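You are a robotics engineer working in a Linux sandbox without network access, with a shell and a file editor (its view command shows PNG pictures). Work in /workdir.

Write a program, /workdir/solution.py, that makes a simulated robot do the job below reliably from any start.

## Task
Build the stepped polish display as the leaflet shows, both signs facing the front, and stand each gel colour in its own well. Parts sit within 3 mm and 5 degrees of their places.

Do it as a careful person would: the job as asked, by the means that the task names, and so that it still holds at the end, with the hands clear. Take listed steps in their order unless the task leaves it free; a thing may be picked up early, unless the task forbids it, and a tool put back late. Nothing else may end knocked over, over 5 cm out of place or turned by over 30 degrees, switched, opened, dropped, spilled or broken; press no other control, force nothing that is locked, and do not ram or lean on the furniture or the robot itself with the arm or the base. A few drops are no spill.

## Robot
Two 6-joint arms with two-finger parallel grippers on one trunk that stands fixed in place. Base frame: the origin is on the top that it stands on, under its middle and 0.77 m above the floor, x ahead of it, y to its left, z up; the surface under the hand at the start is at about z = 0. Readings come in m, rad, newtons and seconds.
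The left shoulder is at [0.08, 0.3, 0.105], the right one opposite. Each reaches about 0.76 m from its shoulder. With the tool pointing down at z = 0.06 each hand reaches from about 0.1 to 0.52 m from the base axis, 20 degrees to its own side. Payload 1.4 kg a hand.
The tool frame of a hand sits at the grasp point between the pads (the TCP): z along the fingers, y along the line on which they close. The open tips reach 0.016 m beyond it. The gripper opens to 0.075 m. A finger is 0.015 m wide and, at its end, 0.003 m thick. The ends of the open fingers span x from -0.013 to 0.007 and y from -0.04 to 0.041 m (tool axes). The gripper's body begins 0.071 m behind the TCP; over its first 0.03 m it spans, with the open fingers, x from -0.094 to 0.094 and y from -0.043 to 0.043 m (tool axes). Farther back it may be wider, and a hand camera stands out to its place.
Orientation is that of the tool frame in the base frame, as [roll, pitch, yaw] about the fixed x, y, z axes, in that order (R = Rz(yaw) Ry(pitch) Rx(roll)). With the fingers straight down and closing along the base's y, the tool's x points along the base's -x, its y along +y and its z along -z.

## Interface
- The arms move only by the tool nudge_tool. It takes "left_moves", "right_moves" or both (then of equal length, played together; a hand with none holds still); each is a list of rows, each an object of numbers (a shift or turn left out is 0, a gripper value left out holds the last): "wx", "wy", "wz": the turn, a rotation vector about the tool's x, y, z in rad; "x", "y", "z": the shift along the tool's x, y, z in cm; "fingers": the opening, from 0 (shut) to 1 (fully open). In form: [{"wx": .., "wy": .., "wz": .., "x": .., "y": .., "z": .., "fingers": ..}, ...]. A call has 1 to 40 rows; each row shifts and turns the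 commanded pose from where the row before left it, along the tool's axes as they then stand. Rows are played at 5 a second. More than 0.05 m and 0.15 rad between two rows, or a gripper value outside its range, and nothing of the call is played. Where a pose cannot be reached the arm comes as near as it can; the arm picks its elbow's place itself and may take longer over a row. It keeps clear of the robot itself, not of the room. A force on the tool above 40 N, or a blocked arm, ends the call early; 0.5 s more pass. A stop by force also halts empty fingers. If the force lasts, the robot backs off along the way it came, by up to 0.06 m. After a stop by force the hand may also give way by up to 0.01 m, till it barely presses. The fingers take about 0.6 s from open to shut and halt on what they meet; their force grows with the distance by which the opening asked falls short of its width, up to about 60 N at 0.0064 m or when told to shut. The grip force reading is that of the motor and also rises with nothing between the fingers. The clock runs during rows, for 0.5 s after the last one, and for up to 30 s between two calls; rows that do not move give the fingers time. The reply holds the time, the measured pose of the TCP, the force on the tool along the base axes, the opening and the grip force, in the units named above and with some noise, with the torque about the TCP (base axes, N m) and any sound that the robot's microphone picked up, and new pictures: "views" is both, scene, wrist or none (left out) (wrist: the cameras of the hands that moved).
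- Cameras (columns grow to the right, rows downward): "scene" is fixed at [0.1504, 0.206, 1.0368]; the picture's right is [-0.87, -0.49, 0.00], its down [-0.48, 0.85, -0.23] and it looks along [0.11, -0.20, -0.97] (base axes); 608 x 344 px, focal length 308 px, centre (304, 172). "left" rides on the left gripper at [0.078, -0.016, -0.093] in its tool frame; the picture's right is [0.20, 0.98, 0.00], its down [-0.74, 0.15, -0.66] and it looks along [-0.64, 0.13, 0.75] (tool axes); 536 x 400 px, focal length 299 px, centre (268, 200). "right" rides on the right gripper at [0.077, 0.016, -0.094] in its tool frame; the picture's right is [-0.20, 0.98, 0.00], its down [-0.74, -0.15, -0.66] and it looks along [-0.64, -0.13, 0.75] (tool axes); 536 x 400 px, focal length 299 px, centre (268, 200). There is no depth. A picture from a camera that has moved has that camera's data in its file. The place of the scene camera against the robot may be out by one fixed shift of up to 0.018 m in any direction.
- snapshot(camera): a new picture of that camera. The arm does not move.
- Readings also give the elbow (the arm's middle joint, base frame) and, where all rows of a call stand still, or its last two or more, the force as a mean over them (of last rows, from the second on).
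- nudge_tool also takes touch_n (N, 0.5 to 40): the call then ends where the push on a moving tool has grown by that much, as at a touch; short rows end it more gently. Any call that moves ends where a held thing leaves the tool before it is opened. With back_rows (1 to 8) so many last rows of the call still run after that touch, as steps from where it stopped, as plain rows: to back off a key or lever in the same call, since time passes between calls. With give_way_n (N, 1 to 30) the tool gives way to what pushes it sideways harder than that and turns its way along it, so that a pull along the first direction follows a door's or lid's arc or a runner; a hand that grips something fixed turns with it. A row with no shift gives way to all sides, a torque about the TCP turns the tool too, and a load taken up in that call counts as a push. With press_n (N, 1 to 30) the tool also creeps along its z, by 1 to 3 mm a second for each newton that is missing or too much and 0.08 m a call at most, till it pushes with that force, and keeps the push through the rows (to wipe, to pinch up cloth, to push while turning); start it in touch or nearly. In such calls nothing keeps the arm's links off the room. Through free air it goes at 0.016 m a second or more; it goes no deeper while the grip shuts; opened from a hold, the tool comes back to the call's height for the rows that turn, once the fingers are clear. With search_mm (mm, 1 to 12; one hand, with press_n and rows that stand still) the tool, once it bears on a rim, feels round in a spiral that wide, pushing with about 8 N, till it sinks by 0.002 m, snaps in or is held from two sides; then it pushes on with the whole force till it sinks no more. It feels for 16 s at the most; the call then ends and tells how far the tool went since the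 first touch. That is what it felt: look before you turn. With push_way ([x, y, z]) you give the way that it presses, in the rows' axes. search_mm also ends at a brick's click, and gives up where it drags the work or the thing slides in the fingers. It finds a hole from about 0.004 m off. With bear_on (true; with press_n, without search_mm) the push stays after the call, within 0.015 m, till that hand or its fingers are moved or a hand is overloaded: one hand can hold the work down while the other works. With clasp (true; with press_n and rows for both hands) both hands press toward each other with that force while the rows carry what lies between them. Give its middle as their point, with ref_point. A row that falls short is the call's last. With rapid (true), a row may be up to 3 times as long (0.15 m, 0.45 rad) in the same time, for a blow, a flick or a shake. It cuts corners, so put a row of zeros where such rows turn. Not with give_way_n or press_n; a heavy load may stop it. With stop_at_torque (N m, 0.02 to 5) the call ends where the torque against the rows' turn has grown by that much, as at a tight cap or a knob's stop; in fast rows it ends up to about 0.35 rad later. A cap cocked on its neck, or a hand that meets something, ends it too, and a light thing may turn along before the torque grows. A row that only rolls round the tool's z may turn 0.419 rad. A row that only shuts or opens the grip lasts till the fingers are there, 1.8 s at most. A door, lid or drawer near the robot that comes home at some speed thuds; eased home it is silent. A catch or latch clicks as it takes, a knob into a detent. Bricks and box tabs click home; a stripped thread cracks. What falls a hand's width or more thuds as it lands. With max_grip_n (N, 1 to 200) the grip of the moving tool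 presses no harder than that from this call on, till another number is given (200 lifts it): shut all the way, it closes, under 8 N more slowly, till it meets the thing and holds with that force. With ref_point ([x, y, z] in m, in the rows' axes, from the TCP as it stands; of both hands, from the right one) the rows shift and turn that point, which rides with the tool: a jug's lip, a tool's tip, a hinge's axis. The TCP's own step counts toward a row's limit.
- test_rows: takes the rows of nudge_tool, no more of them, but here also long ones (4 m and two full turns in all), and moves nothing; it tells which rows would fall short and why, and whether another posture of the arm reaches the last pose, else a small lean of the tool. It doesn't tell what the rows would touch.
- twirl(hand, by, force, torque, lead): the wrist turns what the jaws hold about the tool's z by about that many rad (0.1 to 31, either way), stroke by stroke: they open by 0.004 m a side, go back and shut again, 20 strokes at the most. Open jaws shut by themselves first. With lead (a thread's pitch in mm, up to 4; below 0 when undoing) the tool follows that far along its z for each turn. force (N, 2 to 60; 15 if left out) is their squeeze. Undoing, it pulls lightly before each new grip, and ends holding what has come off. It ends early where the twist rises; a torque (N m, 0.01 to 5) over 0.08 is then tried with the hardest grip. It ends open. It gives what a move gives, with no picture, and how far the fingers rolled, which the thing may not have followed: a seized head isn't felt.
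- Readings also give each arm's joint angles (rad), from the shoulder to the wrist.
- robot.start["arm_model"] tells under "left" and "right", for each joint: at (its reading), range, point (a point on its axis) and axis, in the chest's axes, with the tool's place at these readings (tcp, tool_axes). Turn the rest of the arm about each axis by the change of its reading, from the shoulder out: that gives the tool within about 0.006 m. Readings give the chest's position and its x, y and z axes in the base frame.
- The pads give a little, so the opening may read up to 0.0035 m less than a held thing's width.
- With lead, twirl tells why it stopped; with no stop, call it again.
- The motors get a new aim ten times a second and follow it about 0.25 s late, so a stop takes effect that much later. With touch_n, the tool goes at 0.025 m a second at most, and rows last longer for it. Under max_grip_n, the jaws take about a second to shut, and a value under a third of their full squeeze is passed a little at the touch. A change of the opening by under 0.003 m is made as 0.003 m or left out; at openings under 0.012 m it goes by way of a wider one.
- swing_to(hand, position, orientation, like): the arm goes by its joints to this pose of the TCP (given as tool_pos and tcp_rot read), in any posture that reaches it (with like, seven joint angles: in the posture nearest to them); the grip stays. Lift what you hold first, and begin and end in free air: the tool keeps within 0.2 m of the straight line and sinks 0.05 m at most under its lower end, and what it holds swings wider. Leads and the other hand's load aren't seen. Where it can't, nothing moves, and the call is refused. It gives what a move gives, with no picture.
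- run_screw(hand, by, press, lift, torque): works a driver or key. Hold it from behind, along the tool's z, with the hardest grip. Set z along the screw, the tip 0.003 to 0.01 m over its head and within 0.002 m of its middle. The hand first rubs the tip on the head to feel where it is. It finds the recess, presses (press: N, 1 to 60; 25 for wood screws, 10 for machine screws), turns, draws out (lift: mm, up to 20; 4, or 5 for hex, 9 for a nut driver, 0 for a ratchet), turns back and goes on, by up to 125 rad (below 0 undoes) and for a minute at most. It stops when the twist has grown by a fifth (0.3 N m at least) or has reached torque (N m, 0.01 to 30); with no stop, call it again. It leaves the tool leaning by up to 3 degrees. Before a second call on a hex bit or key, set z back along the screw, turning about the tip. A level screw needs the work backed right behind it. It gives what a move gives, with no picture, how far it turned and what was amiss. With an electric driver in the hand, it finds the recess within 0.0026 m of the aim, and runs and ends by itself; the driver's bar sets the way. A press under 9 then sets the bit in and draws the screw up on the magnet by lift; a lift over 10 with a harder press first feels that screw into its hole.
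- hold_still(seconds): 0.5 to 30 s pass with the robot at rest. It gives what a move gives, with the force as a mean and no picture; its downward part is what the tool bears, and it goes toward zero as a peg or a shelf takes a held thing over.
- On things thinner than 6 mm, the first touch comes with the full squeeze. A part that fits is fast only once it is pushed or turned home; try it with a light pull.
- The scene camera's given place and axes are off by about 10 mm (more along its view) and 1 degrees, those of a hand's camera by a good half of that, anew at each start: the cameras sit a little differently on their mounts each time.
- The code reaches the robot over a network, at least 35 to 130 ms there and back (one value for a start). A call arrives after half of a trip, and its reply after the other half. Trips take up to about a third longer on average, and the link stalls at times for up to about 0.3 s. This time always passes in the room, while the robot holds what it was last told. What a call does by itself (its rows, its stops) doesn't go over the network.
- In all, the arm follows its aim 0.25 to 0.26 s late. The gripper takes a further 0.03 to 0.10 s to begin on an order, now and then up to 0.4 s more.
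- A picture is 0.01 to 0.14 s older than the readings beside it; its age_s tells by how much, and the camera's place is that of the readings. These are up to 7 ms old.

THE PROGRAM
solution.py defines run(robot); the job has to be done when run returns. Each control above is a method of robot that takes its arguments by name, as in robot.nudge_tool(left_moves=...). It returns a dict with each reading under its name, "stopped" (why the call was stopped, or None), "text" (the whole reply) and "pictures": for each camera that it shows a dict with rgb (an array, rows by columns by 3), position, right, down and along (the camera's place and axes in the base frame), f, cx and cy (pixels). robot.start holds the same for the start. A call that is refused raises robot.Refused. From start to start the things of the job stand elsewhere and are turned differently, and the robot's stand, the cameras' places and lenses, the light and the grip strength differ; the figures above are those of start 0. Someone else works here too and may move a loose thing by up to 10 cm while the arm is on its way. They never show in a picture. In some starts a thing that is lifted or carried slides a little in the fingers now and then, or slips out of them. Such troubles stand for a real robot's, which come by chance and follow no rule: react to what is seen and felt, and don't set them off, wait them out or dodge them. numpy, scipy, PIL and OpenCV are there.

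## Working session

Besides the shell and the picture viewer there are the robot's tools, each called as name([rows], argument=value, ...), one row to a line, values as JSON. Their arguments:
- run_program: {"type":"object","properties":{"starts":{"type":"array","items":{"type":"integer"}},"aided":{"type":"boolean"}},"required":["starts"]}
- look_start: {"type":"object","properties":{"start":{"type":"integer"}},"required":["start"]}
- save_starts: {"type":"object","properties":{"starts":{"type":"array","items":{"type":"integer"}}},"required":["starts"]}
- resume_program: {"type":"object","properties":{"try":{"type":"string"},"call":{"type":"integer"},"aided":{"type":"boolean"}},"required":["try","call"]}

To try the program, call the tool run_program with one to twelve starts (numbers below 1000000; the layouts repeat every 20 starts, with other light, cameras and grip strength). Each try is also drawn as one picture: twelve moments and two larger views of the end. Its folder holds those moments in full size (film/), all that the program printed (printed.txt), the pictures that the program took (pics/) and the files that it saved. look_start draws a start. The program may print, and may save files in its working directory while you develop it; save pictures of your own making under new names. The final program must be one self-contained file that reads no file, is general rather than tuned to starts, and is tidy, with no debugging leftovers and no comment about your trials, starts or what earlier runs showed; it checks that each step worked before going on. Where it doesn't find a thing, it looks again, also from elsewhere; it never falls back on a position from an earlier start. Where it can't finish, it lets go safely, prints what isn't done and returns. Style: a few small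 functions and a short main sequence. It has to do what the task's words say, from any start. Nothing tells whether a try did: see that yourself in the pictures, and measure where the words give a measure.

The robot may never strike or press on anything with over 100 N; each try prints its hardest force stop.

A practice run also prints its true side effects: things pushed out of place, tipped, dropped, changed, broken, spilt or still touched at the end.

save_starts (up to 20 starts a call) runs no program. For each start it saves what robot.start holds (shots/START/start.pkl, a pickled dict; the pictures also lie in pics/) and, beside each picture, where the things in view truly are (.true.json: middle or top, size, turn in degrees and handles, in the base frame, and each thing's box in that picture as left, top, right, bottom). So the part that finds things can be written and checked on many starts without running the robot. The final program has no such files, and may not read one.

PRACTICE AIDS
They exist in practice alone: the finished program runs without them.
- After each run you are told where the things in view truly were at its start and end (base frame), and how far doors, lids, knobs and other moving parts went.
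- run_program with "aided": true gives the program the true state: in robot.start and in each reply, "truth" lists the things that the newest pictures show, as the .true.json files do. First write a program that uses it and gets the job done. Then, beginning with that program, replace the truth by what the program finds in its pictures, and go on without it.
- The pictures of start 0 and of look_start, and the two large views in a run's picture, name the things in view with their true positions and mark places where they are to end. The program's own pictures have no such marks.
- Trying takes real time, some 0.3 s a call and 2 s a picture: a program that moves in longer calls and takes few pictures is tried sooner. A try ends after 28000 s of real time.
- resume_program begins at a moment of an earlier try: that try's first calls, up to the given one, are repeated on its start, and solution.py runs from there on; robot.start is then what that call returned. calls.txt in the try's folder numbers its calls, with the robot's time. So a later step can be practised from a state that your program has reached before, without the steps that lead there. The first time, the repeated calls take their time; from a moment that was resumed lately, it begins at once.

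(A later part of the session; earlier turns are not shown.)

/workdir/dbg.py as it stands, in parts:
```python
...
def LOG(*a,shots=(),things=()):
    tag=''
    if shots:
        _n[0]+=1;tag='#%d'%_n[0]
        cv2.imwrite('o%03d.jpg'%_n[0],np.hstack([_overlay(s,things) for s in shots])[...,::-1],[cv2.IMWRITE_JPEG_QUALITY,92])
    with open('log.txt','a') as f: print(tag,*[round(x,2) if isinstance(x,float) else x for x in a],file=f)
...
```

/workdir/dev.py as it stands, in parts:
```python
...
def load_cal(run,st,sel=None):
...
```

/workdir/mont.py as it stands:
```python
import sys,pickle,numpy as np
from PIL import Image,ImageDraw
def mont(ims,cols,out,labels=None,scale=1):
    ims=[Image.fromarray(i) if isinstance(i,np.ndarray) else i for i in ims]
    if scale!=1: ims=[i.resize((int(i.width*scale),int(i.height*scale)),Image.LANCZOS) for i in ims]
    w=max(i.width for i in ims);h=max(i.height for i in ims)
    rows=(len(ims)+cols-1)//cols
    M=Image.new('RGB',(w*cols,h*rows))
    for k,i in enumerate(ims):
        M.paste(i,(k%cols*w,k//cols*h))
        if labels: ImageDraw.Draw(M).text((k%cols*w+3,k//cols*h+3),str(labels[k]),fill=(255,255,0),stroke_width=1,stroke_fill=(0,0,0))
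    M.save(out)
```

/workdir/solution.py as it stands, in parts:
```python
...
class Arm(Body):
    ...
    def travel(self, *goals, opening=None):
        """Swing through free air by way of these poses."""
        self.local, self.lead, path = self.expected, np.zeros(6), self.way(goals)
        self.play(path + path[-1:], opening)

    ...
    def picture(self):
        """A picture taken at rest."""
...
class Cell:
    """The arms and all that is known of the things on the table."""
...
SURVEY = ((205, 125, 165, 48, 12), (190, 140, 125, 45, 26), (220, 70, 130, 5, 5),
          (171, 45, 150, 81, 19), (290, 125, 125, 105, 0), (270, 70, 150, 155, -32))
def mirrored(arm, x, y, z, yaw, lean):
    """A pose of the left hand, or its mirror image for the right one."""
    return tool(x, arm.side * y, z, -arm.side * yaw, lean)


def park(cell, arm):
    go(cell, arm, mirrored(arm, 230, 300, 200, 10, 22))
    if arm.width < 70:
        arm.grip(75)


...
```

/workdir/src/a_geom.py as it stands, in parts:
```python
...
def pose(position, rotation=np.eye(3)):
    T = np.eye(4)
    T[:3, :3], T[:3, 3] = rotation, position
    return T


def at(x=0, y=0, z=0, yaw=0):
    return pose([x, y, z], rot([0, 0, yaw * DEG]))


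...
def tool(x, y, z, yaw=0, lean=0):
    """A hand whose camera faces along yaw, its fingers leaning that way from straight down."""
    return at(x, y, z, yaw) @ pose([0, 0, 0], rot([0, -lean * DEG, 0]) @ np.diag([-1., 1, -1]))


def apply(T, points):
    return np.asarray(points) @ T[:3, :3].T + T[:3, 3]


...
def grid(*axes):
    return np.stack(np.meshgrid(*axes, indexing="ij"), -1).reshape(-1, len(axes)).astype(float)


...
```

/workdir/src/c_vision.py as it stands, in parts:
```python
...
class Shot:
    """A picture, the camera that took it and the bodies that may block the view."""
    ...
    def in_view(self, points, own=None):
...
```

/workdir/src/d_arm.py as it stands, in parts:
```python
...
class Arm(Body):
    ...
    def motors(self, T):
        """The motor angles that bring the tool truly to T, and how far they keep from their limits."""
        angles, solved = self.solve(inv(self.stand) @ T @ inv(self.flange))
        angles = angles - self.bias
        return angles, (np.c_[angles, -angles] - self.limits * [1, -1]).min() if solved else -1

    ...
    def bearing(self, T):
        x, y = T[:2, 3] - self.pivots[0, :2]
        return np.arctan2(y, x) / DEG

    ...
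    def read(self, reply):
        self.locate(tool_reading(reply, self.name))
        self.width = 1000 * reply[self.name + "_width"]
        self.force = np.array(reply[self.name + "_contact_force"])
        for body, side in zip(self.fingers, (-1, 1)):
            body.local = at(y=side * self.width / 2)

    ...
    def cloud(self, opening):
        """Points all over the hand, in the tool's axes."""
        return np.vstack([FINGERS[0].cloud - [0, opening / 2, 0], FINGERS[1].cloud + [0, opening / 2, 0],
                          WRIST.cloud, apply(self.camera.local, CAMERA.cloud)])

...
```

View /workdir/runs/017_start3/film.png

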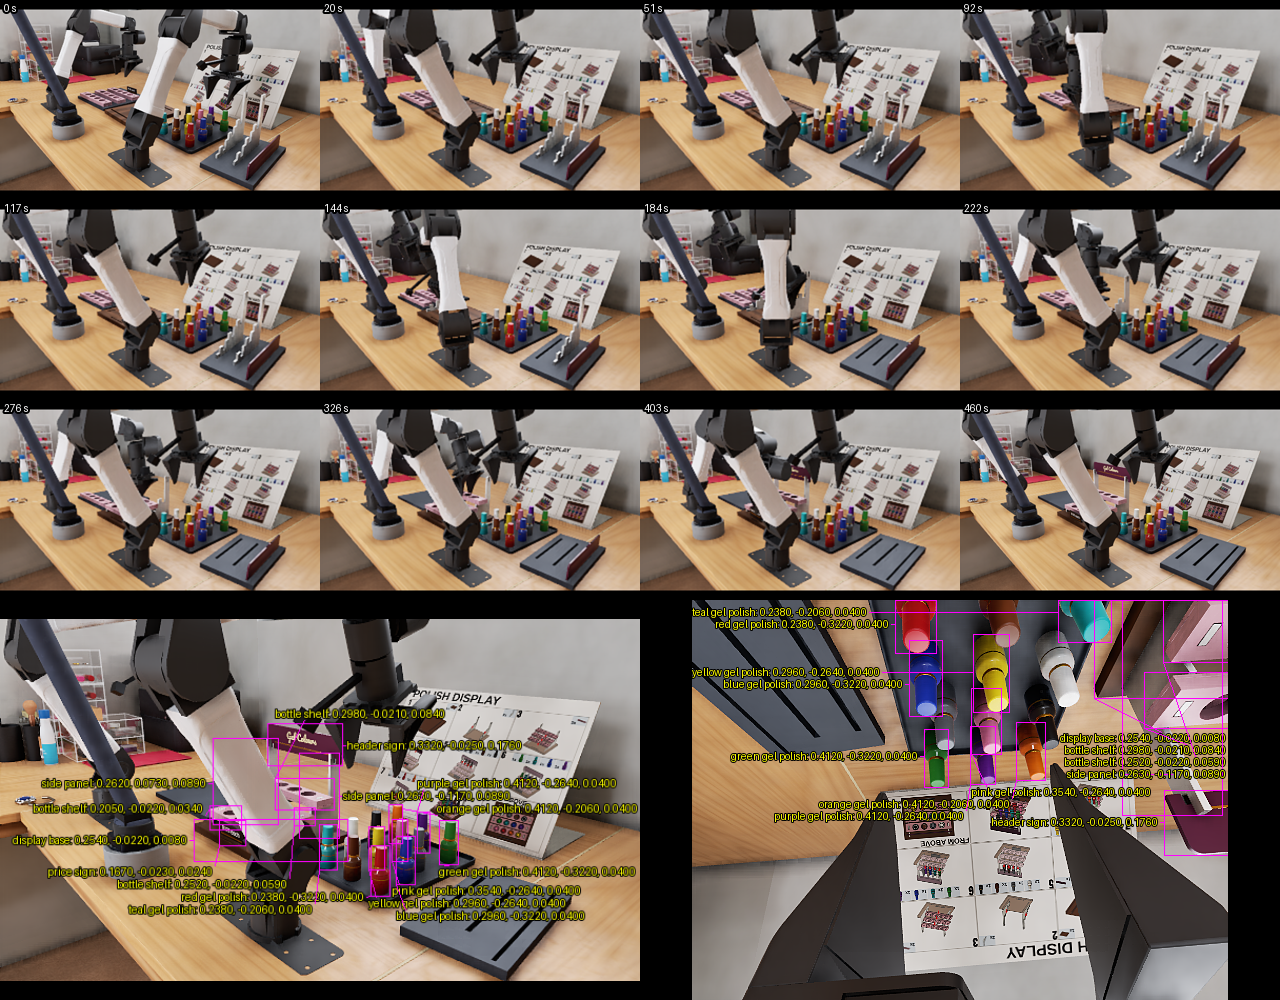

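```bash
cd /workdir && cat > mo.py <<'E'
import sys,cv2,numpy as np
run=sys.argv[1];ims=[cv2.imread(f'runs/{run}/o{int(k):03d}.jpg') for k in sys.argv[2:]]
ims=[cv2.putText(im,k,(8,28),0,1,(0,255,255),2) for im,k in zip(ims,sys.argv[2:])]
cols=2 if len(ims)<=4 else 3
if len(ims)>4: ims=[cv2.resize(i,None,fx=.667,fy=.667,interpolation=cv2.INTER_AREA) for i in ims]
while len(ims)%cols: ims.append(0*ims[0])
cv2.imwrite('v/m.png',np.vstack([np.hstack(ims[i:i+cols]) for i in range(0,len(ims),cols)]))
E
python3 mo.py 017_start10 19 24 25 27
```

```text
(no output)
```

View /workdir/v/m.png

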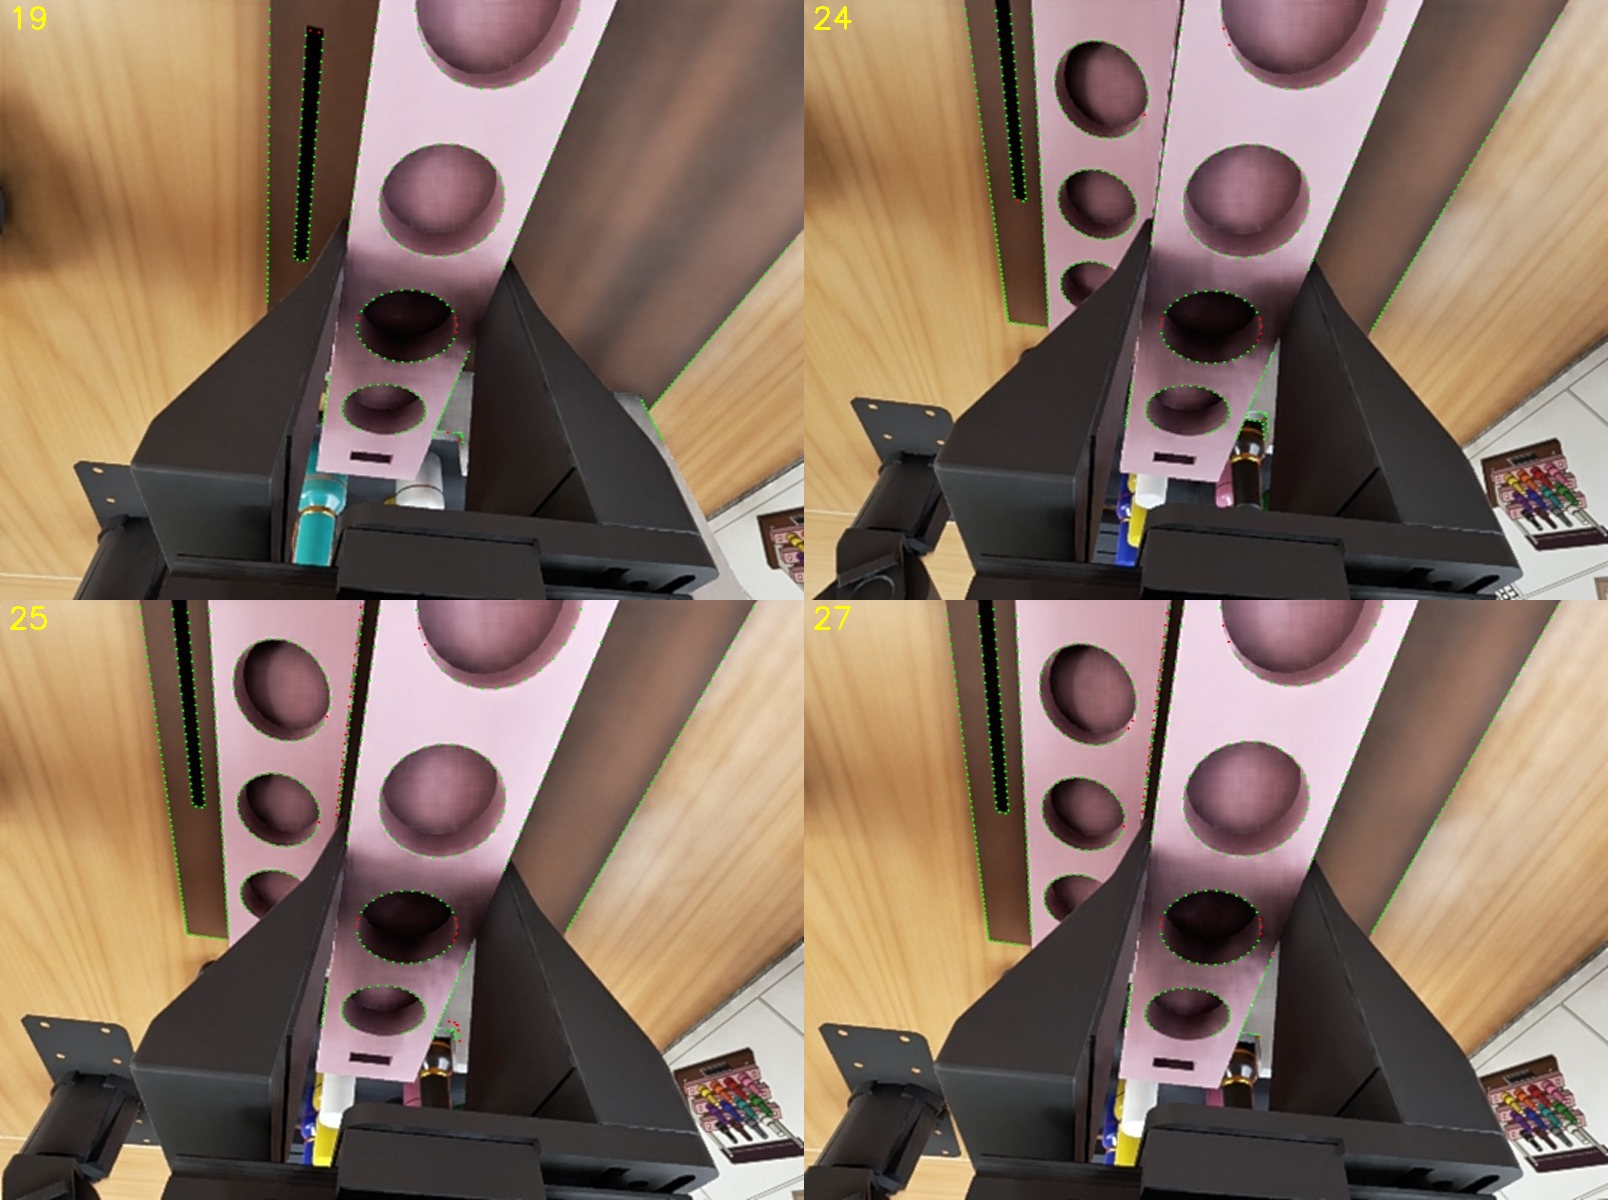

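```bash
cd /workdir && grep "far False" runs/017_start3/log.txt | cut -c1-600; python3 mo.py 017_start3 36 39 40 41 45 47
```

```text
   far False [[0.2, -0.5, -0.1], [0.2, 0.5, -0.1], [0.1, -0.3, -0.4], [0.5, 0.7, -0.4], [0.0, -0.0, -0.1], [0.5, -0.3, -0.2], [-0.2, 0.1, -0.3], [-1.2, -0.7, -0.3], [0.9, 0.2, -0.3], [-0.1, -0.2, -0.2], [-0.2, -0.6, -0.2], [0.8, 0.6, -0.1], [-0.3, -0.5, -0.2], [-0.1, -0.3, -0.3], [-0.3, 0.5, -0.2], [-0.4, -1.0, -0.4], [0.6, 0.2, -0.2], [0.7, 0.3, -0.3], [-0.4, -1.1, -0.1], [-1.7, 0.4, -0.1], [-1.4, -1.2, -0.2], [0.9, -0.1, -0.4], [-0.0, 0.5, -0.2], [0.2, -1.2, -0.1]]
```

View /workdir/v/m.png

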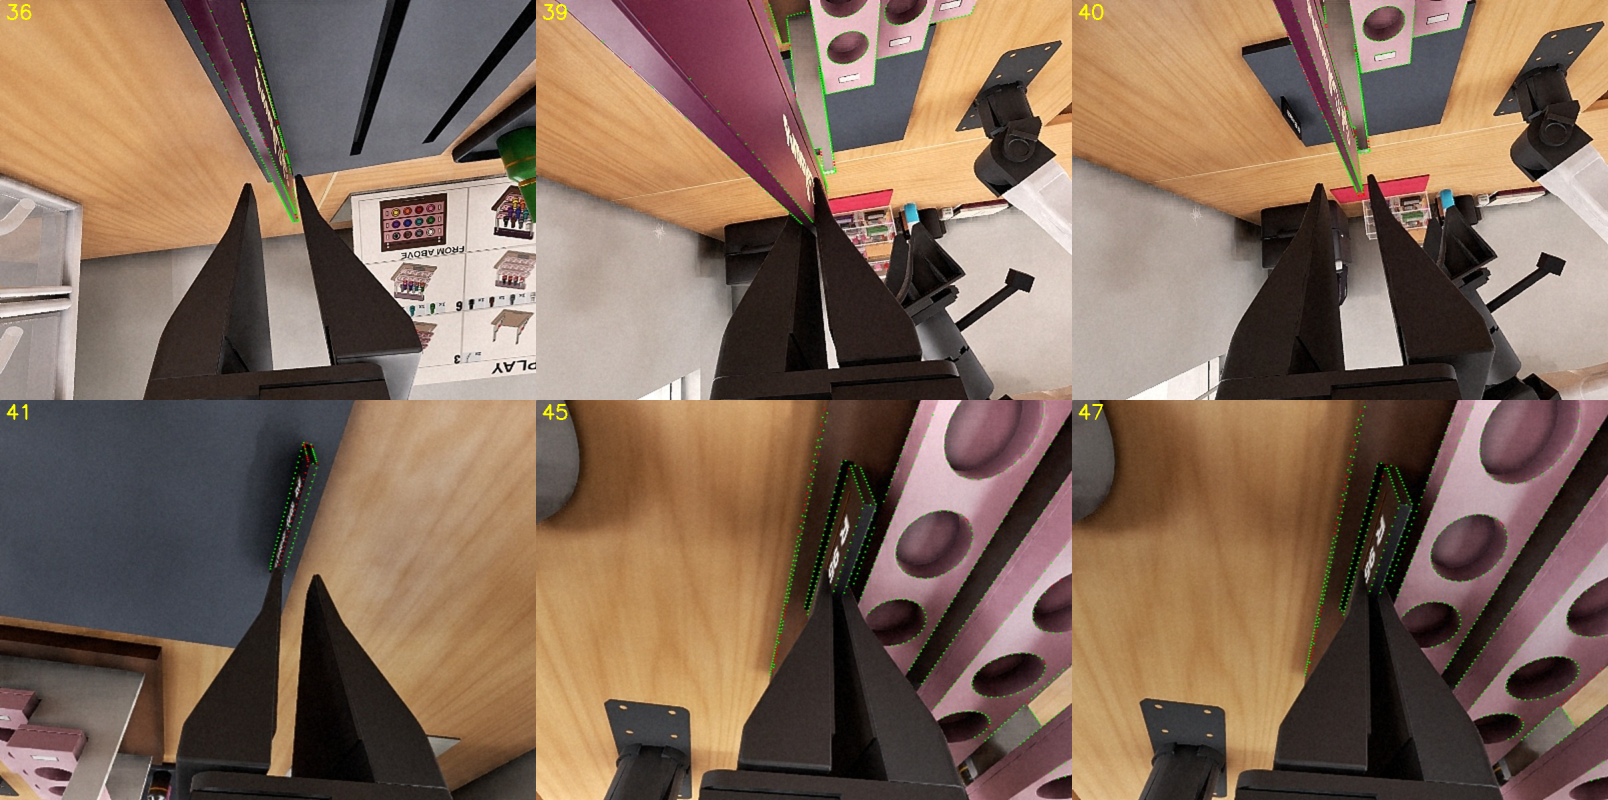

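```bash
cd /workdir && cat > views.py <<'E'
exec(open('dev.py').read())
arms,log,_=load_cal(8,0)
pts=grid(np.arange(140,481,34),np.arange(120,600,34),[20])
wt=np.where((pts[:,0]>160)&(pts[:,0]<450),1,.4)*np.where(pts[:,1]>560,.5,1)
def side(arm,x,y,z,lean,roll):
    T=at(x,arm.side*y,z);return tool(x,arm.side*y,z,arm.bearing(T),lean)@at(yaw=arm.side*roll)
C=[]
for x,y,z,lean,roll in itertools.product(range(170,400,30),range(90,520,40),(205,230),(10,18,26),range(-105,106,15)):
    a=arms[1];T=side(a,x,y,z,lean,roll)
    if np.hypot(x-60,y-300)<165 or a.motors(T)[1]<.12: continue
    c=apply(T,a.cloud(75))
    if c[:,2].min()<184 or c[:,0].max()>430 or norm(c[:,:2],axis=1).min()<110: continue
    a.local=T;sh=Shot(a.lens,a.camera,a.gripper[:3]);p=pts*[1,-1,1]
    d=norm(p-a.camera.pose[:3,3],axis=1);el=(a.camera.pose[2,3]-20)/d
    ok=sh.in_view(p)&sh.in_view(p+[0,0,50])&(apply(inv(a.camera.pose),p)[:,2]>0)
    C.append(((x,y,z,lean,roll),ok*np.clip(el/.7,0,1)**2*np.clip(380/d,0,1),a.camera.pose[:3,3].round()))
print(len(C))
Q=np.array([c[1] for c in C])
def val(S): return (wt*(1-np.exp(-.9*S))).sum(-1)
for n in (4,5):
    sel=[]
    for k in range(n): sel.append(val(Q[sel].sum(0)+Q).argmax())
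    for it in range(3):
        for k in range(n): sel[k]=val(Q[sel[:k]+sel[k+1:]].sum(0)+Q).argmax()
    print([(C[k][0],C[k][2]) for k in sel]);print((Q[sel].sum(0).reshape(11,-1)).round(1))
E
time python3 views.py
```

```text
1119
[((260, 210, 230, 26, -75), array([ 186., -152.,  318.])), ((200, 450, 230, 26, 105), array([ 110., -475.,  319.])), ((260, 170, 230, 26, -105), array([ 216., -113.,  337.])), ((260, 370, 230, 26, -105), array([ 278., -300.,  337.]))]
[[0.  1.  1.  1.  1.  3.  3.  2.  1.  1.  1.  1.  0.9 0.9 0. ]
 [1.  1.  1.9 3.  3.  4.  3.  3.  2.  1.9 2.9 1.7 1.6 1.4 1.3]
 [1.  1.  1.  2.  2.  2.  3.  3.  2.  2.9 2.9 2.  1.  0.9 0.9]
 [1.  1.  2.  2.  2.  2.  2.  2.  2.  2.  2.  2.  2.  0.9 0.9]
 [1.  1.  2.  2.  2.  3.  3.  1.9 2.  2.  2.  2.  2.  1.9 0.9]
 [1.  2.  2.  2.  2.  2.  2.9 2.9 2.  2.  2.  2.  2.  1.  1. ]
 [1.  2.  2.  2.  2.8 2.9 2.9 3.8 2.8 2.  2.  2.  2.  1.9 1. ]
 [2.  2.  2.  2.  2.7 2.8 2.8 2.7 3.6 2.7 2.6 1.9 1.9 1.8 1.8]
 [2.  2.  2.  2.  1.9 2.6 2.6 2.5 2.4 2.6 2.5 2.4 1.8 1.7 1.6]
 [1.9 1.9 1.9 0.9 0.9 2.4 2.4 2.3 2.1 1.4 2.3 2.2 1.6 1.6 1.5]
 [1.8 1.8 1.8 1.8 0.9 1.3 1.3 1.3 1.9 1.2 0.5 2.  1.5 1.4 1.3]]
[((260, 210, 230, 26, -75), array([ 186., -152.,  318.])), ((200, 450, 230, 26, 105), array([ 110., -475.,  319.])), ((260, 170, 230, 26, -105), array([ 216., -113.,  337.])), ((260, 370, 230, 26, -105), array([ 278., -300.,  337.])), ((230, 170, 230, 26, -90), array([ 162., -121.,  328.]))]
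[[0.  2.  2.  2.  2.  4.  4.  3.  1.9 1.9 1.  1.6 0.9 0.9 0. ]
 [1.  2.  2.9 4.  4.  5.  4.  4.  2.9 1.9 2.9 1.7 1.6 1.4 1.3]
 [2.  2.  2.  3.  3.  3.  4.  3.  2.  2.9 2.9 2.  1.  0.9 0.9]
 [2.  2.  3.  3.  2.  2.  2.  2.  2.  2.  2.  2.  2.  0.9 0.9]
 [2.  2.  3.  3.  3.  3.  3.  1.9 2.  2.  2.  2.  2.  1.9 0.9]
 [2.  3.  3.  3.  3.  3.  3.9 2.9 2.  2.  2.  2.  2.  1.  1. ]
 [2.  3.  3.  3.  3.8 3.8 3.8 4.7 3.7 2.  2.  2.  2.  1.9 1. ]
 [3.  3.  3.  3.  3.7 3.7 3.7 3.6 4.4 2.7 2.6 1.9 1.9 1.8 1.8]
 [3.  3.  2.9 2.9 2.8 3.5 3.4 3.3 3.1 2.6 2.5 2.4 1.8 1.7 1.6]
 [2.8 2.8 1.9 1.8 1.8 3.2 3.1 2.9 2.7 1.4 2.3 2.2 1.6 1.6 1.5]
 [2.7 2.7 1.8 1.8 1.6 2.  1.9 1.9 2.4 1.2 0.5 2.  1.5 1.4 1.3]]
real	0m11.291s
user	0m10.871s
sys	0m0.510s
```

```bash
cd /workdir && cat > ex9.py <<'E'

SIDE=((260,170,230,26,-105),(260,210,230,26,-70),(260,370,230,26,-105),(200,450,230,26,105),(270,330,230,26,80),(230,300,215,18,0))
def side(arm,x,y,z,lean,roll):
    T=at(x,arm.side*y,z);return tool(x,arm.side*y,z,arm.bearing(T),lean)@at(yaw=arm.side*roll)
def run(robot):
    cell=Cell(robot);log={}
    for arm in cell.arms: park(cell,arm)
    for arm in cell.arms:
        log[arm.name]=[]
        for v in SURVEY:
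            arm.travel(mirrored(arm,*v));log[arm.name].append(arm.picture())
        park(cell,arm)
        for v in SIDE:
            try: arm.travel(side(arm,*v))
            except Failed as e: LOG(v,e)
            log[arm.name].append(arm.picture())
        park(cell,arm)
    st=dict(robot.start)
    pickle.dump((st,log),open('log.pkl','wb'))
E
cat src/*.py dbg.py ex9.py > solution.py
```

```text
(no output)
```

run_program(starts=[101,102,104,105,106,108,109,113])

```text
start 101: the program crashed; ended at 60 s after 43 calls; force stops 0; side effects: none; picture: runs/018_start101/film.png
truly, at the start (base frame, m): display base middle [0.22, -0.035, 0.008], turned 84.0 degrees; header sign middle [0.239, -0.575, 0.029], turned -165.0 degrees; price sign middle [0.38, 0.257, 0.022], turned -89.0 degrees; bottle shelf middle [0.175, 0.255, 0.02], turned -88.0 degrees; bottle shelf middle [0.248, 0.253, 0.02], turned -90.0 degrees; bottle shelf middle [0.321, 0.252, 0.02], turned -88.0 degrees; side panel middle [0.233, -0.524, 0.087], turned -75.0 degrees; side panel middle [0.22, -0.476, 0.087], turned -75.0 degrees; pink gel polish middle [0.307, -0.307, 0.04], turned -88.0 degrees; red gel polish middle [0.193, -0.37, 0.04], turned -88.0 degrees; orange gel polish middle [0.363, -0.247, 0.04], turned -88.0 degrees; yellow gel polish middle [0.249, -0.31, 0.04], turned -88.0 degrees; green gel polish middle [0.36, -0.375, 0.04], turned -15.0 degrees; teal gel polish middle [0.189, -0.254, 0.04], turned -88.0 degrees; blue gel polish middle [0.251, -0.368, 0.04], turned -88.0 degrees; purple gel polish middle [0.365, -0.305, 0.04], turned -88.0 degrees
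truly, at the end (base frame, m): display base middle [0.22, -0.035, 0.008], turned 84.0 degrees; header sign middle [0.239, -0.575, 0.029], turned -165.0 degrees; price sign middle [0.38, 0.257, 0.022], turned -89.0 degrees; bottle shelf middle [0.175, 0.255, 0.02], turned -88.0 degrees; bottle shelf middle [0.248, 0.253, 0.02], turned -90.0 degrees; bottle shelf middle [0.321, 0.252, 0.02], turned -88.0 degrees; side panel middle [0.233, -0.524, 0.087], turned -75.0 degrees; side panel middle [0.22, -0.476, 0.087], turned -75.0 degrees; pink gel polish middle [0.307, -0.307, 0.04], turned -88.0 degrees; red gel polish middle [0.193, -0.37, 0.04], turned -88.0 degrees; orange gel polish middle [0.363, -0.247, 0.04], turned -88.0 degrees; yellow gel polish middle [0.249, -0.31, 0.04], turned -88.0 degrees; green gel polish middle [0.36, -0.375, 0.04], turned -15.0 degrees; teal gel polish middle [0.189, -0.254, 0.04], turned -88.0 degrees; blue gel polish middle [0.251, -0.368, 0.04], turned -88.0 degrees; purple gel polish middle [0.365, -0.305, 0.04], turned -88.0 degrees
Traceback (most recent call last):
  File "solution.py", line 1110, in run
    park(cell,arm)
    ~~~~^^^^^^^^^^
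  File "solution.py", line 984, in park
    go(cell, arm, mirrored(arm, 230, 300, 200, 10, 22))
    ~~^^^^^^^^^^^^^^^^^^^^^^^^^^^^^^^^^^^^^^^^^^^^^^^^^
  File "solution.py", line 819, in go
    arm.travel(*way, opening=opening)
    ~~~~~~~~~~^^^^^^^^^^^^^^^^^^^^^^^
  File "solution.py", line 633, in travel
    self.play(path + path[-1:], opening)
    ~~~~~~~~~^^^^^^^^^^^^^^^^^^^^^^^^^^^
  File "solution.py", line 586, in play
    raise Failed(f"the {self.name} arm did not get there: {trouble}")
<run_path>.Failed: the left arm did not get there: row 10 (row 10: joint 6 at its end (1 is at the shoulder); short by 0.002 m and 0.052 rad)

start 102: the program crashed; ended at 58 s after 42 calls; force stops 0; side effects: none; picture: runs/018_start102/film.png
truly, at the start (base frame, m): display base middle [0.289, 0.034, 0.008], turned -88.0 degrees; header sign middle [0.237, -0.473, 0.029], turned 179.0 degrees; price sign middle [0.379, 0.34, 0.022], turned -94.0 degrees; bottle shelf middle [0.175, 0.358, 0.02], turned -93.0 degrees; bottle shelf middle [0.248, 0.35, 0.02], turned -95.0 degrees; bottle shelf middle [0.32, 0.341, 0.02], turned -94.0 degrees; side panel middle [0.245, -0.423, 0.087], turned -91.0 degrees; pink gel polish middle [0.304, -0.214, 0.04], turned -90.0 degrees; red gel polish middle [0.188, -0.272, 0.04], turned -90.0 degrees; orange gel polish middle [0.377, -0.16, 0.04], turned 147.0 degrees; yellow gel polish middle [0.246, -0.214, 0.04], turned -90.0 degrees; green gel polish middle [0.362, -0.272, 0.04], turned -90.0 degrees; teal gel polish middle [0.188, -0.156, 0.04], turned -90.0 degrees; blue gel polish middle [0.246, -0.272, 0.04], turned -90.0 degrees; purple gel polish middle [0.362, -0.214, 0.04], turned -90.0 degrees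; white gel polish middle [0.246, -0.156, 0.04], turned -90.0 degrees
truly, at the end (base frame, m): display base middle [0.289, 0.034, 0.008], turned -88.0 degrees; header sign middle [0.237, -0.473, 0.029], turned 179.0 degrees; price sign middle [0.379, 0.34, 0.022], turned -94.0 degrees; bottle shelf middle [0.175, 0.358, 0.02], turned -93.0 degrees; bottle shelf middle [0.248, 0.35, 0.02], turned -95.0 degrees; bottle shelf middle [0.32, 0.341, 0.02], turned -94.0 degrees; side panel middle [0.245, -0.423, 0.087], turned -91.0 degrees; side panel middle [0.246, -0.373, 0.087], turned -91.0 degrees; pink gel polish middle [0.304, -0.214, 0.04], turned -90.0 degrees; red gel polish middle [0.188, -0.272, 0.04], turned -90.0 degrees; orange gel polish middle [0.377, -0.16, 0.04], turned 147.0 degrees; yellow gel polish middle [0.246, -0.214, 0.04], turned -90.0 degrees; green gel polish middle [0.362, -0.272, 0.04], turned -90.0 degrees; teal gel polish middle [0.188, -0.156, 0.04], turned -90.0 degrees; blue gel polish middle [0.246, -0.272, 0.04], turned -90.0 degrees; purple gel polish middle [0.362, -0.214, 0.04], turned -90.0 degrees
Traceback (most recent call last):
  File "solution.py", line 1110, in run
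    park(cell,arm)
    ~~~~^^^^^^^^^^
  File "solution.py", line 984, in park
    go(cell, arm, mirrored(arm, 230, 300, 200, 10, 22))
    ~~^^^^^^^^^^^^^^^^^^^^^^^^^^^^^^^^^^^^^^^^^^^^^^^^^
  File "solution.py", line 819, in go
    arm.travel(*way, opening=opening)
    ~~~~~~~~~~^^^^^^^^^^^^^^^^^^^^^^^
  File "solution.py", line 633, in travel
    self.play(path + path[-1:], opening)
    ~~~~~~~~~^^^^^^^^^^^^^^^^^^^^^^^^^^^
  File "solution.py", line 586, in play
    raise Failed(f"the {self.name} arm did not get there: {trouble}")
<run_path>.Failed: the left arm did not get there: row 10 (row 10: joint 6 at its end (1 is at the shoulder); short by 0.003 m and 0.052 rad)

start 104: the program crashed; ended at 62 s after 43 calls; force stops 0; side effects: none; picture: runs/018_start104/film.png
truly, at the start (base frame, m): display base middle [0.252, -0.009, 0.008], turned -162.0 degrees; header sign middle [0.335, -0.5, 0.029], turned 179.0 degrees; price sign middle [0.43, 0.291, 0.022], turned -88.0 degrees; bottle shelf middle [0.225, 0.287, 0.02], turned -87.0 degrees; bottle shelf middle [0.298, 0.286, 0.02], turned -89.0 degrees; bottle shelf middle [0.365, 0.349, 0.02], turned -89.0 degrees; side panel middle [0.344, -0.45, 0.087], turned -91.0 degrees; side panel middle [0.345, -0.4, 0.087], turned -91.0 degrees; pink gel polish middle [0.354, -0.264, 0.04], turned -90.0 degrees; red gel polish middle [0.238, -0.322, 0.04], turned -90.0 degrees; orange gel polish middle [0.412, -0.206, 0.04], turned -90.0 degrees; yellow gel polish middle [0.296, -0.264, 0.04], turned -90.0 degrees; green gel polish middle [0.412, -0.322, 0.04], turned -90.0 degrees; teal gel polish middle [0.25, -0.198, 0.04], turned 158.0 degrees; blue gel polish middle [0.296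, -0.322, 0.04], turned -90.0 degrees; purple gel polish middle [0.412, -0.264, 0.04], turned -90.0 degrees
truly, at the end (base frame, m): display base middle [0.252, -0.009, 0.008], turned -162.0 degrees; header sign middle [0.335, -0.5, 0.029], turned 179.0 degrees; bottle shelf middle [0.225, 0.287, 0.02], turned -87.0 degrees; bottle shelf middle [0.298, 0.286, 0.02], turned -89.0 degrees; bottle shelf middle [0.365, 0.349, 0.02], turned -89.0 degrees; side panel middle [0.344, -0.45, 0.087], turned -91.0 degrees; side panel middle [0.345, -0.4, 0.087], turned -91.0 degrees; pink gel polish middle [0.354, -0.264, 0.04], turned -90.0 degrees; red gel polish middle [0.238, -0.322, 0.04], turned -90.0 degrees; orange gel polish middle [0.412, -0.206, 0.04], turned -90.0 degrees; yellow gel polish middle [0.296, -0.264, 0.04], turned -90.0 degrees; green gel polish middle [0.412, -0.322, 0.04], turned -90.0 degrees; teal gel polish middle [0.25, -0.198, 0.04], turned 158.0 degrees; blue gel polish middle [0.296, -0.322, 0.04], turned -90.0 degrees; purple gel polish middle [0.412, -0.264, 0.04], turned -90.0 degrees; white gel polish middle [0.296, -0.206, 0.04], turned -90.0 degrees
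Traceback (most recent call last):
  File "solution.py", line 1110, in run
    park(cell,arm)
    ~~~~^^^^^^^^^^
  File "solution.py", line 984, in park
    go(cell, arm, mirrored(arm, 230, 300, 200, 10, 22))
    ~~^^^^^^^^^^^^^^^^^^^^^^^^^^^^^^^^^^^^^^^^^^^^^^^^^
  File "solution.py", line 819, in go
    arm.travel(*way, opening=opening)
    ~~~~~~~~~~^^^^^^^^^^^^^^^^^^^^^^^
  File "solution.py", line 633, in travel
    self.play(path + path[-1:], opening)
    ~~~~~~~~~^^^^^^^^^^^^^^^^^^^^^^^^^^^
  File "solution.py", line 586, in play
    raise Failed(f"the {self.name} arm did not get there: {trouble}")
<run_path>.Failed: the left arm did not get there: row 10 (row 10: joint 6 at its end (1 is at the shoulder); short by 0.002 m and 0.052 rad)

start 105: the program crashed; ended at 60 s after 43 calls; force stops 0; side effects: none; picture: runs/018_start105/film.png
truly, at the start (base frame, m): display base middle [0.358, 0.002, 0.008], turned -93.0 degrees; header sign middle [0.31, -0.511, 0.029], turned 179.0 degrees; price sign middle [0.435, 0.281, 0.022], turned -90.0 degrees; bottle shelf middle [0.222, 0.32, 0.02], turned 97.0 degrees; bottle shelf middle [0.303, 0.281, 0.02], turned -91.0 degrees; bottle shelf middle [0.376, 0.278, 0.02], turned -90.0 degrees; side panel middle [0.319, -0.461, 0.087], turned -91.0 degrees; side panel middle [0.321, -0.411, 0.087], turned -91.0 degrees; pink gel polish middle [0.354, -0.264, 0.04], turned -90.0 degrees; red gel polish middle [0.238, -0.322, 0.04], turned -90.0 degrees; orange gel polish middle [0.412, -0.206, 0.04], turned -90.0 degrees; yellow gel polish middle [0.296, -0.264, 0.04], turned -90.0 degrees; green gel polish middle [0.412, -0.322, 0.04], turned -90.0 degrees; teal gel polish middle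 [0.238, -0.206, 0.04], turned -90.0 degrees; blue gel polish middle [0.296, -0.322, 0.04], turned -90.0 degrees; purple gel polish middle [0.412, -0.264, 0.04], turned -90.0 degrees
truly, at the end (base frame, m): display base middle [0.358, 0.002, 0.008], turned -93.0 degrees; header sign middle [0.31, -0.511, 0.029], turned 179.0 degrees; price sign middle [0.435, 0.281, 0.022], turned -90.0 degrees; bottle shelf middle [0.222, 0.32, 0.02], turned 97.0 degrees; bottle shelf middle [0.303, 0.281, 0.02], turned -91.0 degrees; bottle shelf middle [0.376, 0.278, 0.02], turned -90.0 degrees; side panel middle [0.319, -0.461, 0.087], turned -91.0 degrees; side panel middle [0.321, -0.411, 0.087], turned -91.0 degrees; pink gel polish middle [0.354, -0.264, 0.04], turned -90.0 degrees; red gel polish middle [0.238, -0.322, 0.04], turned -90.0 degrees; orange gel polish middle [0.412, -0.206, 0.04], turned -90.0 degrees; yellow gel polish middle [0.296, -0.264, 0.04], turned -90.0 degrees; green gel polish middle [0.412, -0.322, 0.04], turned -90.0 degrees; teal gel polish middle [0.238, -0.206, 0.04], turned -90.0 degrees; blue gel polish middle [0.296, -0.322, 0.04], turned -90.0 degrees; purple gel polish middle [0.412, -0.264, 0.04], turned -90.0 degrees
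Traceback (most recent call last):
  File "solution.py", line 1110, in run
    park(cell,arm)
    ~~~~^^^^^^^^^^
  File "solution.py", line 984, in park
    go(cell, arm, mirrored(arm, 230, 300, 200, 10, 22))
    ~~^^^^^^^^^^^^^^^^^^^^^^^^^^^^^^^^^^^^^^^^^^^^^^^^^
  File "solution.py", line 819, in go
    arm.travel(*way, opening=opening)
    ~~~~~~~~~~^^^^^^^^^^^^^^^^^^^^^^^
  File "solution.py", line 633, in travel
    self.play(path + path[-1:], opening)
    ~~~~~~~~~^^^^^^^^^^^^^^^^^^^^^^^^^^^
  File "solution.py", line 586, in play
    raise Failed(f"the {self.name} arm did not get there: {trouble}")
<run_path>.Failed: the left arm did not get there: row 10 (row 10: joint 6 at its end (1 is at the shoulder); short by 0.002 m and 0.052 rad)

start 106: the program crashed; ended at 58 s after 42 calls; force stops 0; side effects: none; picture: runs/018_start106/film.png
truly, at the start (base frame, m): display base middle [0.219, 0.047, 0.008], turned -70.0 degrees; header sign middle [0.268, -0.481, 0.029], turned -166.0 degrees; price sign middle [0.381, 0.356, 0.022], turned -86.0 degrees; bottle shelf middle [0.176, 0.345, 0.02], turned -85.0 degrees; bottle shelf middle [0.249, 0.347, 0.02], turned -87.0 degrees; bottle shelf middle [0.322, 0.349, 0.02], turned -86.0 degrees; side panel middle [0.264, -0.43, 0.087], turned -76.0 degrees; side panel middle [0.252, -0.382, 0.087], turned -76.0 degrees; pink gel polish middle [0.304, -0.214, 0.04], turned -90.0 degrees; red gel polish middle [0.188, -0.272, 0.04], turned -90.0 degrees; orange gel polish middle [0.362, -0.156, 0.04], turned -90.0 degrees; yellow gel polish middle [0.246, -0.214, 0.04], turned -90.0 degrees; green gel polish middle [0.354, -0.27, 0.04], turned -86.0 degrees; teal gel polish middle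 [0.188, -0.156, 0.04], turned -90.0 degrees; blue gel polish middle [0.246, -0.272, 0.04], turned -90.0 degrees; purple gel polish middle [0.347, -0.207, 0.04], turned 171.0 degrees
truly, at the end (base frame, m): display base middle [0.219, 0.047, 0.008], turned -70.0 degrees; header sign middle [0.268, -0.481, 0.029], turned -166.0 degrees; price sign middle [0.381, 0.356, 0.022], turned -86.0 degrees; bottle shelf middle [0.176, 0.345, 0.02], turned -85.0 degrees; bottle shelf middle [0.249, 0.347, 0.02], turned -87.0 degrees; bottle shelf middle [0.322, 0.349, 0.02], turned -86.0 degrees; side panel middle [0.264, -0.43, 0.087], turned -76.0 degrees; side panel middle [0.252, -0.382, 0.087], turned -76.0 degrees; pink gel polish middle [0.304, -0.214, 0.04], turned -90.0 degrees; red gel polish middle [0.188, -0.272, 0.04], turned -90.0 degrees; orange gel polish middle [0.362, -0.156, 0.04], turned -90.0 degrees; yellow gel polish middle [0.246, -0.214, 0.04], turned -90.0 degrees; green gel polish middle [0.354, -0.27, 0.04], turned -86.0 degrees; teal gel polish middle [0.188, -0.156, 0.04], turned -90.0 degrees; blue gel polish middle [0.246, -0.272, 0.04], turned -90.0 degrees; purple gel polish middle [0.347, -0.207, 0.04], turned 171.0 degrees
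Traceback (most recent call last):
  File "solution.py", line 1110, in run
    park(cell,arm)
    ~~~~^^^^^^^^^^
  File "solution.py", line 984, in park
    go(cell, arm, mirrored(arm, 230, 300, 200, 10, 22))
    ~~^^^^^^^^^^^^^^^^^^^^^^^^^^^^^^^^^^^^^^^^^^^^^^^^^
  File "solution.py", line 819, in go
    arm.travel(*way, opening=opening)
    ~~~~~~~~~~^^^^^^^^^^^^^^^^^^^^^^^
  File "solution.py", line 633, in travel
    self.play(path + path[-1:], opening)
    ~~~~~~~~~^^^^^^^^^^^^^^^^^^^^^^^^^^^
  File "solution.py", line 586, in play
    raise Failed(f"the {self.name} arm did not get there: {trouble}")
<run_path>.Failed: the left arm did not get there: row 10 (row 10: joint 6 at its end (1 is at the shoulder); short by 0.002 m and 0.052 rad)

start 108: the program crashed; ended at 60 s after 42 calls; force stops 0; side effects: none; picture: runs/018_start108/film.png
truly, at the start (base frame, m): display base middle [0.3, 0.067, 0.008], turned -1.0 degrees; header sign middle [0.347, -0.464, 0.029], turned -178.0 degrees; price sign middle [0.434, 0.339, 0.022], turned -94.0 degrees; bottle shelf middle [0.23, 0.357, 0.02], turned -93.0 degrees; bottle shelf middle [0.302, 0.349, 0.02], turned -95.0 degrees; bottle shelf middle [0.375, 0.341, 0.02], turned -94.0 degrees; side panel middle [0.353, -0.414, 0.087], turned -88.0 degrees; side panel middle [0.351, -0.374, 0.086], turned -88.0 degrees; pink gel polish middle [0.365, -0.211, 0.04], turned -90.0 degrees; red gel polish middle [0.249, -0.269, 0.04], turned -90.0 degrees; orange gel polish middle [0.422, -0.153, 0.04], turned -90.0 degrees; yellow gel polish middle [0.307, -0.224, 0.04], turned 107.0 degrees; green gel polish middle [0.423, -0.269, 0.04], turned -90.0 degrees; teal gel polish middle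 [0.248, -0.153, 0.04], turned -90.0 degrees; blue gel polish middle [0.307, -0.269, 0.04], turned -90.0 degrees; purple gel polish middle [0.422, -0.211, 0.04], turned -90.0 degrees
truly, at the end (base frame, m): display base middle [0.3, 0.067, 0.008], turned -1.0 degrees; header sign middle [0.347, -0.464, 0.029], turned -178.0 degrees; price sign middle [0.434, 0.339, 0.022], turned -94.0 degrees; bottle shelf middle [0.23, 0.357, 0.02], turned -93.0 degrees; bottle shelf middle [0.302, 0.349, 0.02], turned -95.0 degrees; bottle shelf middle [0.375, 0.341, 0.02], turned -94.0 degrees; side panel middle [0.353, -0.414, 0.087], turned -88.0 degrees; side panel middle [0.351, -0.374, 0.086], turned -88.0 degrees; pink gel polish middle [0.365, -0.211, 0.04], turned -90.0 degrees; red gel polish middle [0.249, -0.269, 0.04], turned -90.0 degrees; orange gel polish middle [0.422, -0.153, 0.04], turned -90.0 degrees; yellow gel polish middle [0.307, -0.224, 0.04], turned 107.0 degrees; green gel polish middle [0.423, -0.269, 0.04], turned -90.0 degrees; teal gel polish middle [0.248, -0.153, 0.04], turned -90.0 degrees; blue gel polish middle [0.307, -0.269, 0.04], turned -90.0 degrees; purple gel polish middle [0.422, -0.211, 0.04], turned -90.0 degrees
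Traceback (most recent call last):
  File "solution.py", line 1110, in run
    park(cell,arm)
    ~~~~^^^^^^^^^^
  File "solution.py", line 984, in park
    go(cell, arm, mirrored(arm, 230, 300, 200, 10, 22))
    ~~^^^^^^^^^^^^^^^^^^^^^^^^^^^^^^^^^^^^^^^^^^^^^^^^^
  File "solution.py", line 819, in go
    arm.travel(*way, opening=opening)
    ~~~~~~~~~~^^^^^^^^^^^^^^^^^^^^^^^
  File "solution.py", line 633, in travel
    self.play(path + path[-1:], opening)
    ~~~~~~~~~^^^^^^^^^^^^^^^^^^^^^^^^^^^
  File "solution.py", line 586, in play
    raise Failed(f"the {self.name} arm did not get there: {trouble}")
<run_path>.Failed: the left arm did not get there: row 10 (row 10: joint 6 at its end (1 is at the shoulder); short by 0.003 m and 0.052 rad)

start 109: the program crashed; ended at 59 s after 42 calls; force stops 0; side effects: none; picture: runs/018_start109/film.png
truly, at the start (base frame, m): display base middle [0.333, 0.062, 0.008], turned 5.0 degrees; header sign middle [0.281, -0.471, 0.029], turned -170.0 degrees; price sign middle [0.439, 0.325, 0.022], turned -94.0 degrees; bottle shelf middle [0.235, 0.342, 0.02], turned -93.0 degrees; bottle shelf middle [0.317, 0.309, 0.02], turned 89.0 degrees; bottle shelf middle [0.38, 0.326, 0.02], turned -93.0 degrees; side panel middle [0.281, -0.42, 0.087], turned -80.0 degrees; side panel middle [0.273, -0.371, 0.087], turned -80.0 degrees; pink gel polish middle [0.354, -0.214, 0.04], turned -90.0 degrees; red gel polish middle [0.238, -0.272, 0.04], turned -90.0 degrees; orange gel polish middle [0.412, -0.156, 0.04], turned -90.0 degrees; yellow gel polish middle [0.296, -0.214, 0.04], turned -90.0 degrees; green gel polish middle [0.412, -0.272, 0.04], turned -90.0 degrees; teal gel polish middle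 [0.225, -0.153, 0.04], turned -152.0 degrees; blue gel polish middle [0.296, -0.272, 0.04], turned -90.0 degrees; purple gel polish middle [0.428, -0.224, 0.04], turned 80.0 degrees
truly, at the end (base frame, m): display base middle [0.333, 0.062, 0.008], turned 5.0 degrees; header sign middle [0.281, -0.471, 0.029], turned -170.0 degrees; price sign middle [0.439, 0.325, 0.022], turned -94.0 degrees; bottle shelf middle [0.235, 0.342, 0.02], turned -93.0 degrees; bottle shelf middle [0.317, 0.309, 0.02], turned 89.0 degrees; bottle shelf middle [0.38, 0.326, 0.02], turned -93.0 degrees; side panel middle [0.281, -0.42, 0.087], turned -80.0 degrees; side panel middle [0.273, -0.371, 0.087], turned -80.0 degrees; pink gel polish middle [0.354, -0.214, 0.04], turned -90.0 degrees; red gel polish middle [0.238, -0.272, 0.04], turned -90.0 degrees; orange gel polish middle [0.412, -0.156, 0.04], turned -90.0 degrees; yellow gel polish middle [0.296, -0.214, 0.04], turned -90.0 degrees; green gel polish middle [0.412, -0.272, 0.04], turned -90.0 degrees; teal gel polish middle [0.225, -0.153, 0.04], turned -152.0 degrees; blue gel polish middle [0.296, -0.272, 0.04], turned -90.0 degrees; purple gel polish middle [0.428, -0.224, 0.04], turned 80.0 degrees
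Traceback (most recent call last):
  File "solution.py", line 1110, in run
    park(cell,arm)
    ~~~~^^^^^^^^^^
  File "solution.py", line 984, in park
    go(cell, arm, mirrored(arm, 230, 300, 200, 10, 22))
    ~~^^^^^^^^^^^^^^^^^^^^^^^^^^^^^^^^^^^^^^^^^^^^^^^^^
  File "solution.py", line 819, in go
    arm.travel(*way, opening=opening)
    ~~~~~~~~~~^^^^^^^^^^^^^^^^^^^^^^^
  File "solution.py", line 633, in travel
    self.play(path + path[-1:], opening)
    ~~~~~~~~~^^^^^^^^^^^^^^^^^^^^^^^^^^^
  File "solution.py", line 586, in play
    raise Failed(f"the {self.name} arm did not get there: {trouble}")
<run_path>.Failed: the left arm did not get there: row 10 (row 10: joint 6 at its end (1 is at the shoulder); short by 0.002 m and 0.052 rad)

start 113: the program crashed; ended at 60 s after 43 calls; force stops 0; side effects: none; picture: runs/018_start113/film.png
truly, at the start (base frame, m): display base middle [0.278, -0.051, 0.008], turned -85.0 degrees; header sign middle [0.257, -0.548, 0.029], turned -179.0 degrees; price sign middle [0.432, 0.225, 0.022], turned -93.0 degrees; bottle shelf middle [0.227, 0.237, 0.02], turned -92.0 degrees; bottle shelf middle [0.3, 0.231, 0.02], turned -94.0 degrees; bottle shelf middle [0.373, 0.224, 0.02], turned -92.0 degrees; side panel middle [0.264, -0.498, 0.087], turned -89.0 degrees; side panel middle [0.263, -0.448, 0.087], turned -89.0 degrees; pink gel polish middle [0.354, -0.314, 0.04], turned -90.0 degrees; red gel polish middle [0.224, -0.372, 0.04], turned 125.0 degrees; orange gel polish middle [0.404, -0.237, 0.04], turned 112.0 degrees; yellow gel polish middle [0.296, -0.314, 0.04], turned -90.0 degrees; green gel polish middle [0.412, -0.372, 0.04], turned -90.0 degrees; teal gel polish middle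 [0.238, -0.256, 0.04], turned -90.0 degrees; blue gel polish middle [0.296, -0.372, 0.04], turned -90.0 degrees; purple gel polish middle [0.412, -0.314, 0.04], turned -90.0 degrees
truly, at the end (base frame, m): display base middle [0.278, -0.051, 0.008], turned -85.0 degrees; header sign middle [0.257, -0.548, 0.029], turned -179.0 degrees; price sign middle [0.432, 0.225, 0.022], turned -93.0 degrees; bottle shelf middle [0.227, 0.237, 0.02], turned -92.0 degrees; bottle shelf middle [0.3, 0.231, 0.02], turned -94.0 degrees; bottle shelf middle [0.373, 0.224, 0.02], turned -92.0 degrees; side panel middle [0.264, -0.498, 0.087], turned -89.0 degrees; side panel middle [0.263, -0.448, 0.087], turned -89.0 degrees; pink gel polish middle [0.354, -0.314, 0.04], turned -90.0 degrees; red gel polish middle [0.224, -0.372, 0.04], turned 125.0 degrees; orange gel polish middle [0.404, -0.237, 0.04], turned 112.0 degrees; yellow gel polish middle [0.296, -0.314, 0.04], turned -90.0 degrees; green gel polish middle [0.412, -0.372, 0.04], turned -90.0 degrees; teal gel polish middle [0.238, -0.256, 0.04], turned -90.0 degrees; blue gel polish middle [0.296, -0.372, 0.04], turned -90.0 degrees; purple gel polish middle [0.412, -0.314, 0.04], turned -90.0 degrees
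Traceback (most recent call last):
  File "solution.py", line 1110, in run
    park(cell,arm)
    ~~~~^^^^^^^^^^
  File "solution.py", line 984, in park
    go(cell, arm, mirrored(arm, 230, 300, 200, 10, 22))
    ~~^^^^^^^^^^^^^^^^^^^^^^^^^^^^^^^^^^^^^^^^^^^^^^^^^
  File "solution.py", line 819, in go
    arm.travel(*way, opening=opening)
    ~~~~~~~~~~^^^^^^^^^^^^^^^^^^^^^^^
  File "solution.py", line 633, in travel
    self.play(path + path[-1:], opening)
    ~~~~~~~~~^^^^^^^^^^^^^^^^^^^^^^^^^^^
  File "solution.py", line 586, in play
    raise Failed(f"the {self.name} arm did not get there: {trouble}")
<run_path>.Failed: the left arm did not get there: row 10 (row 10: joint 6 at its end (1 is at the shoulder); short by 0.003 m and 0.052 rad)
```

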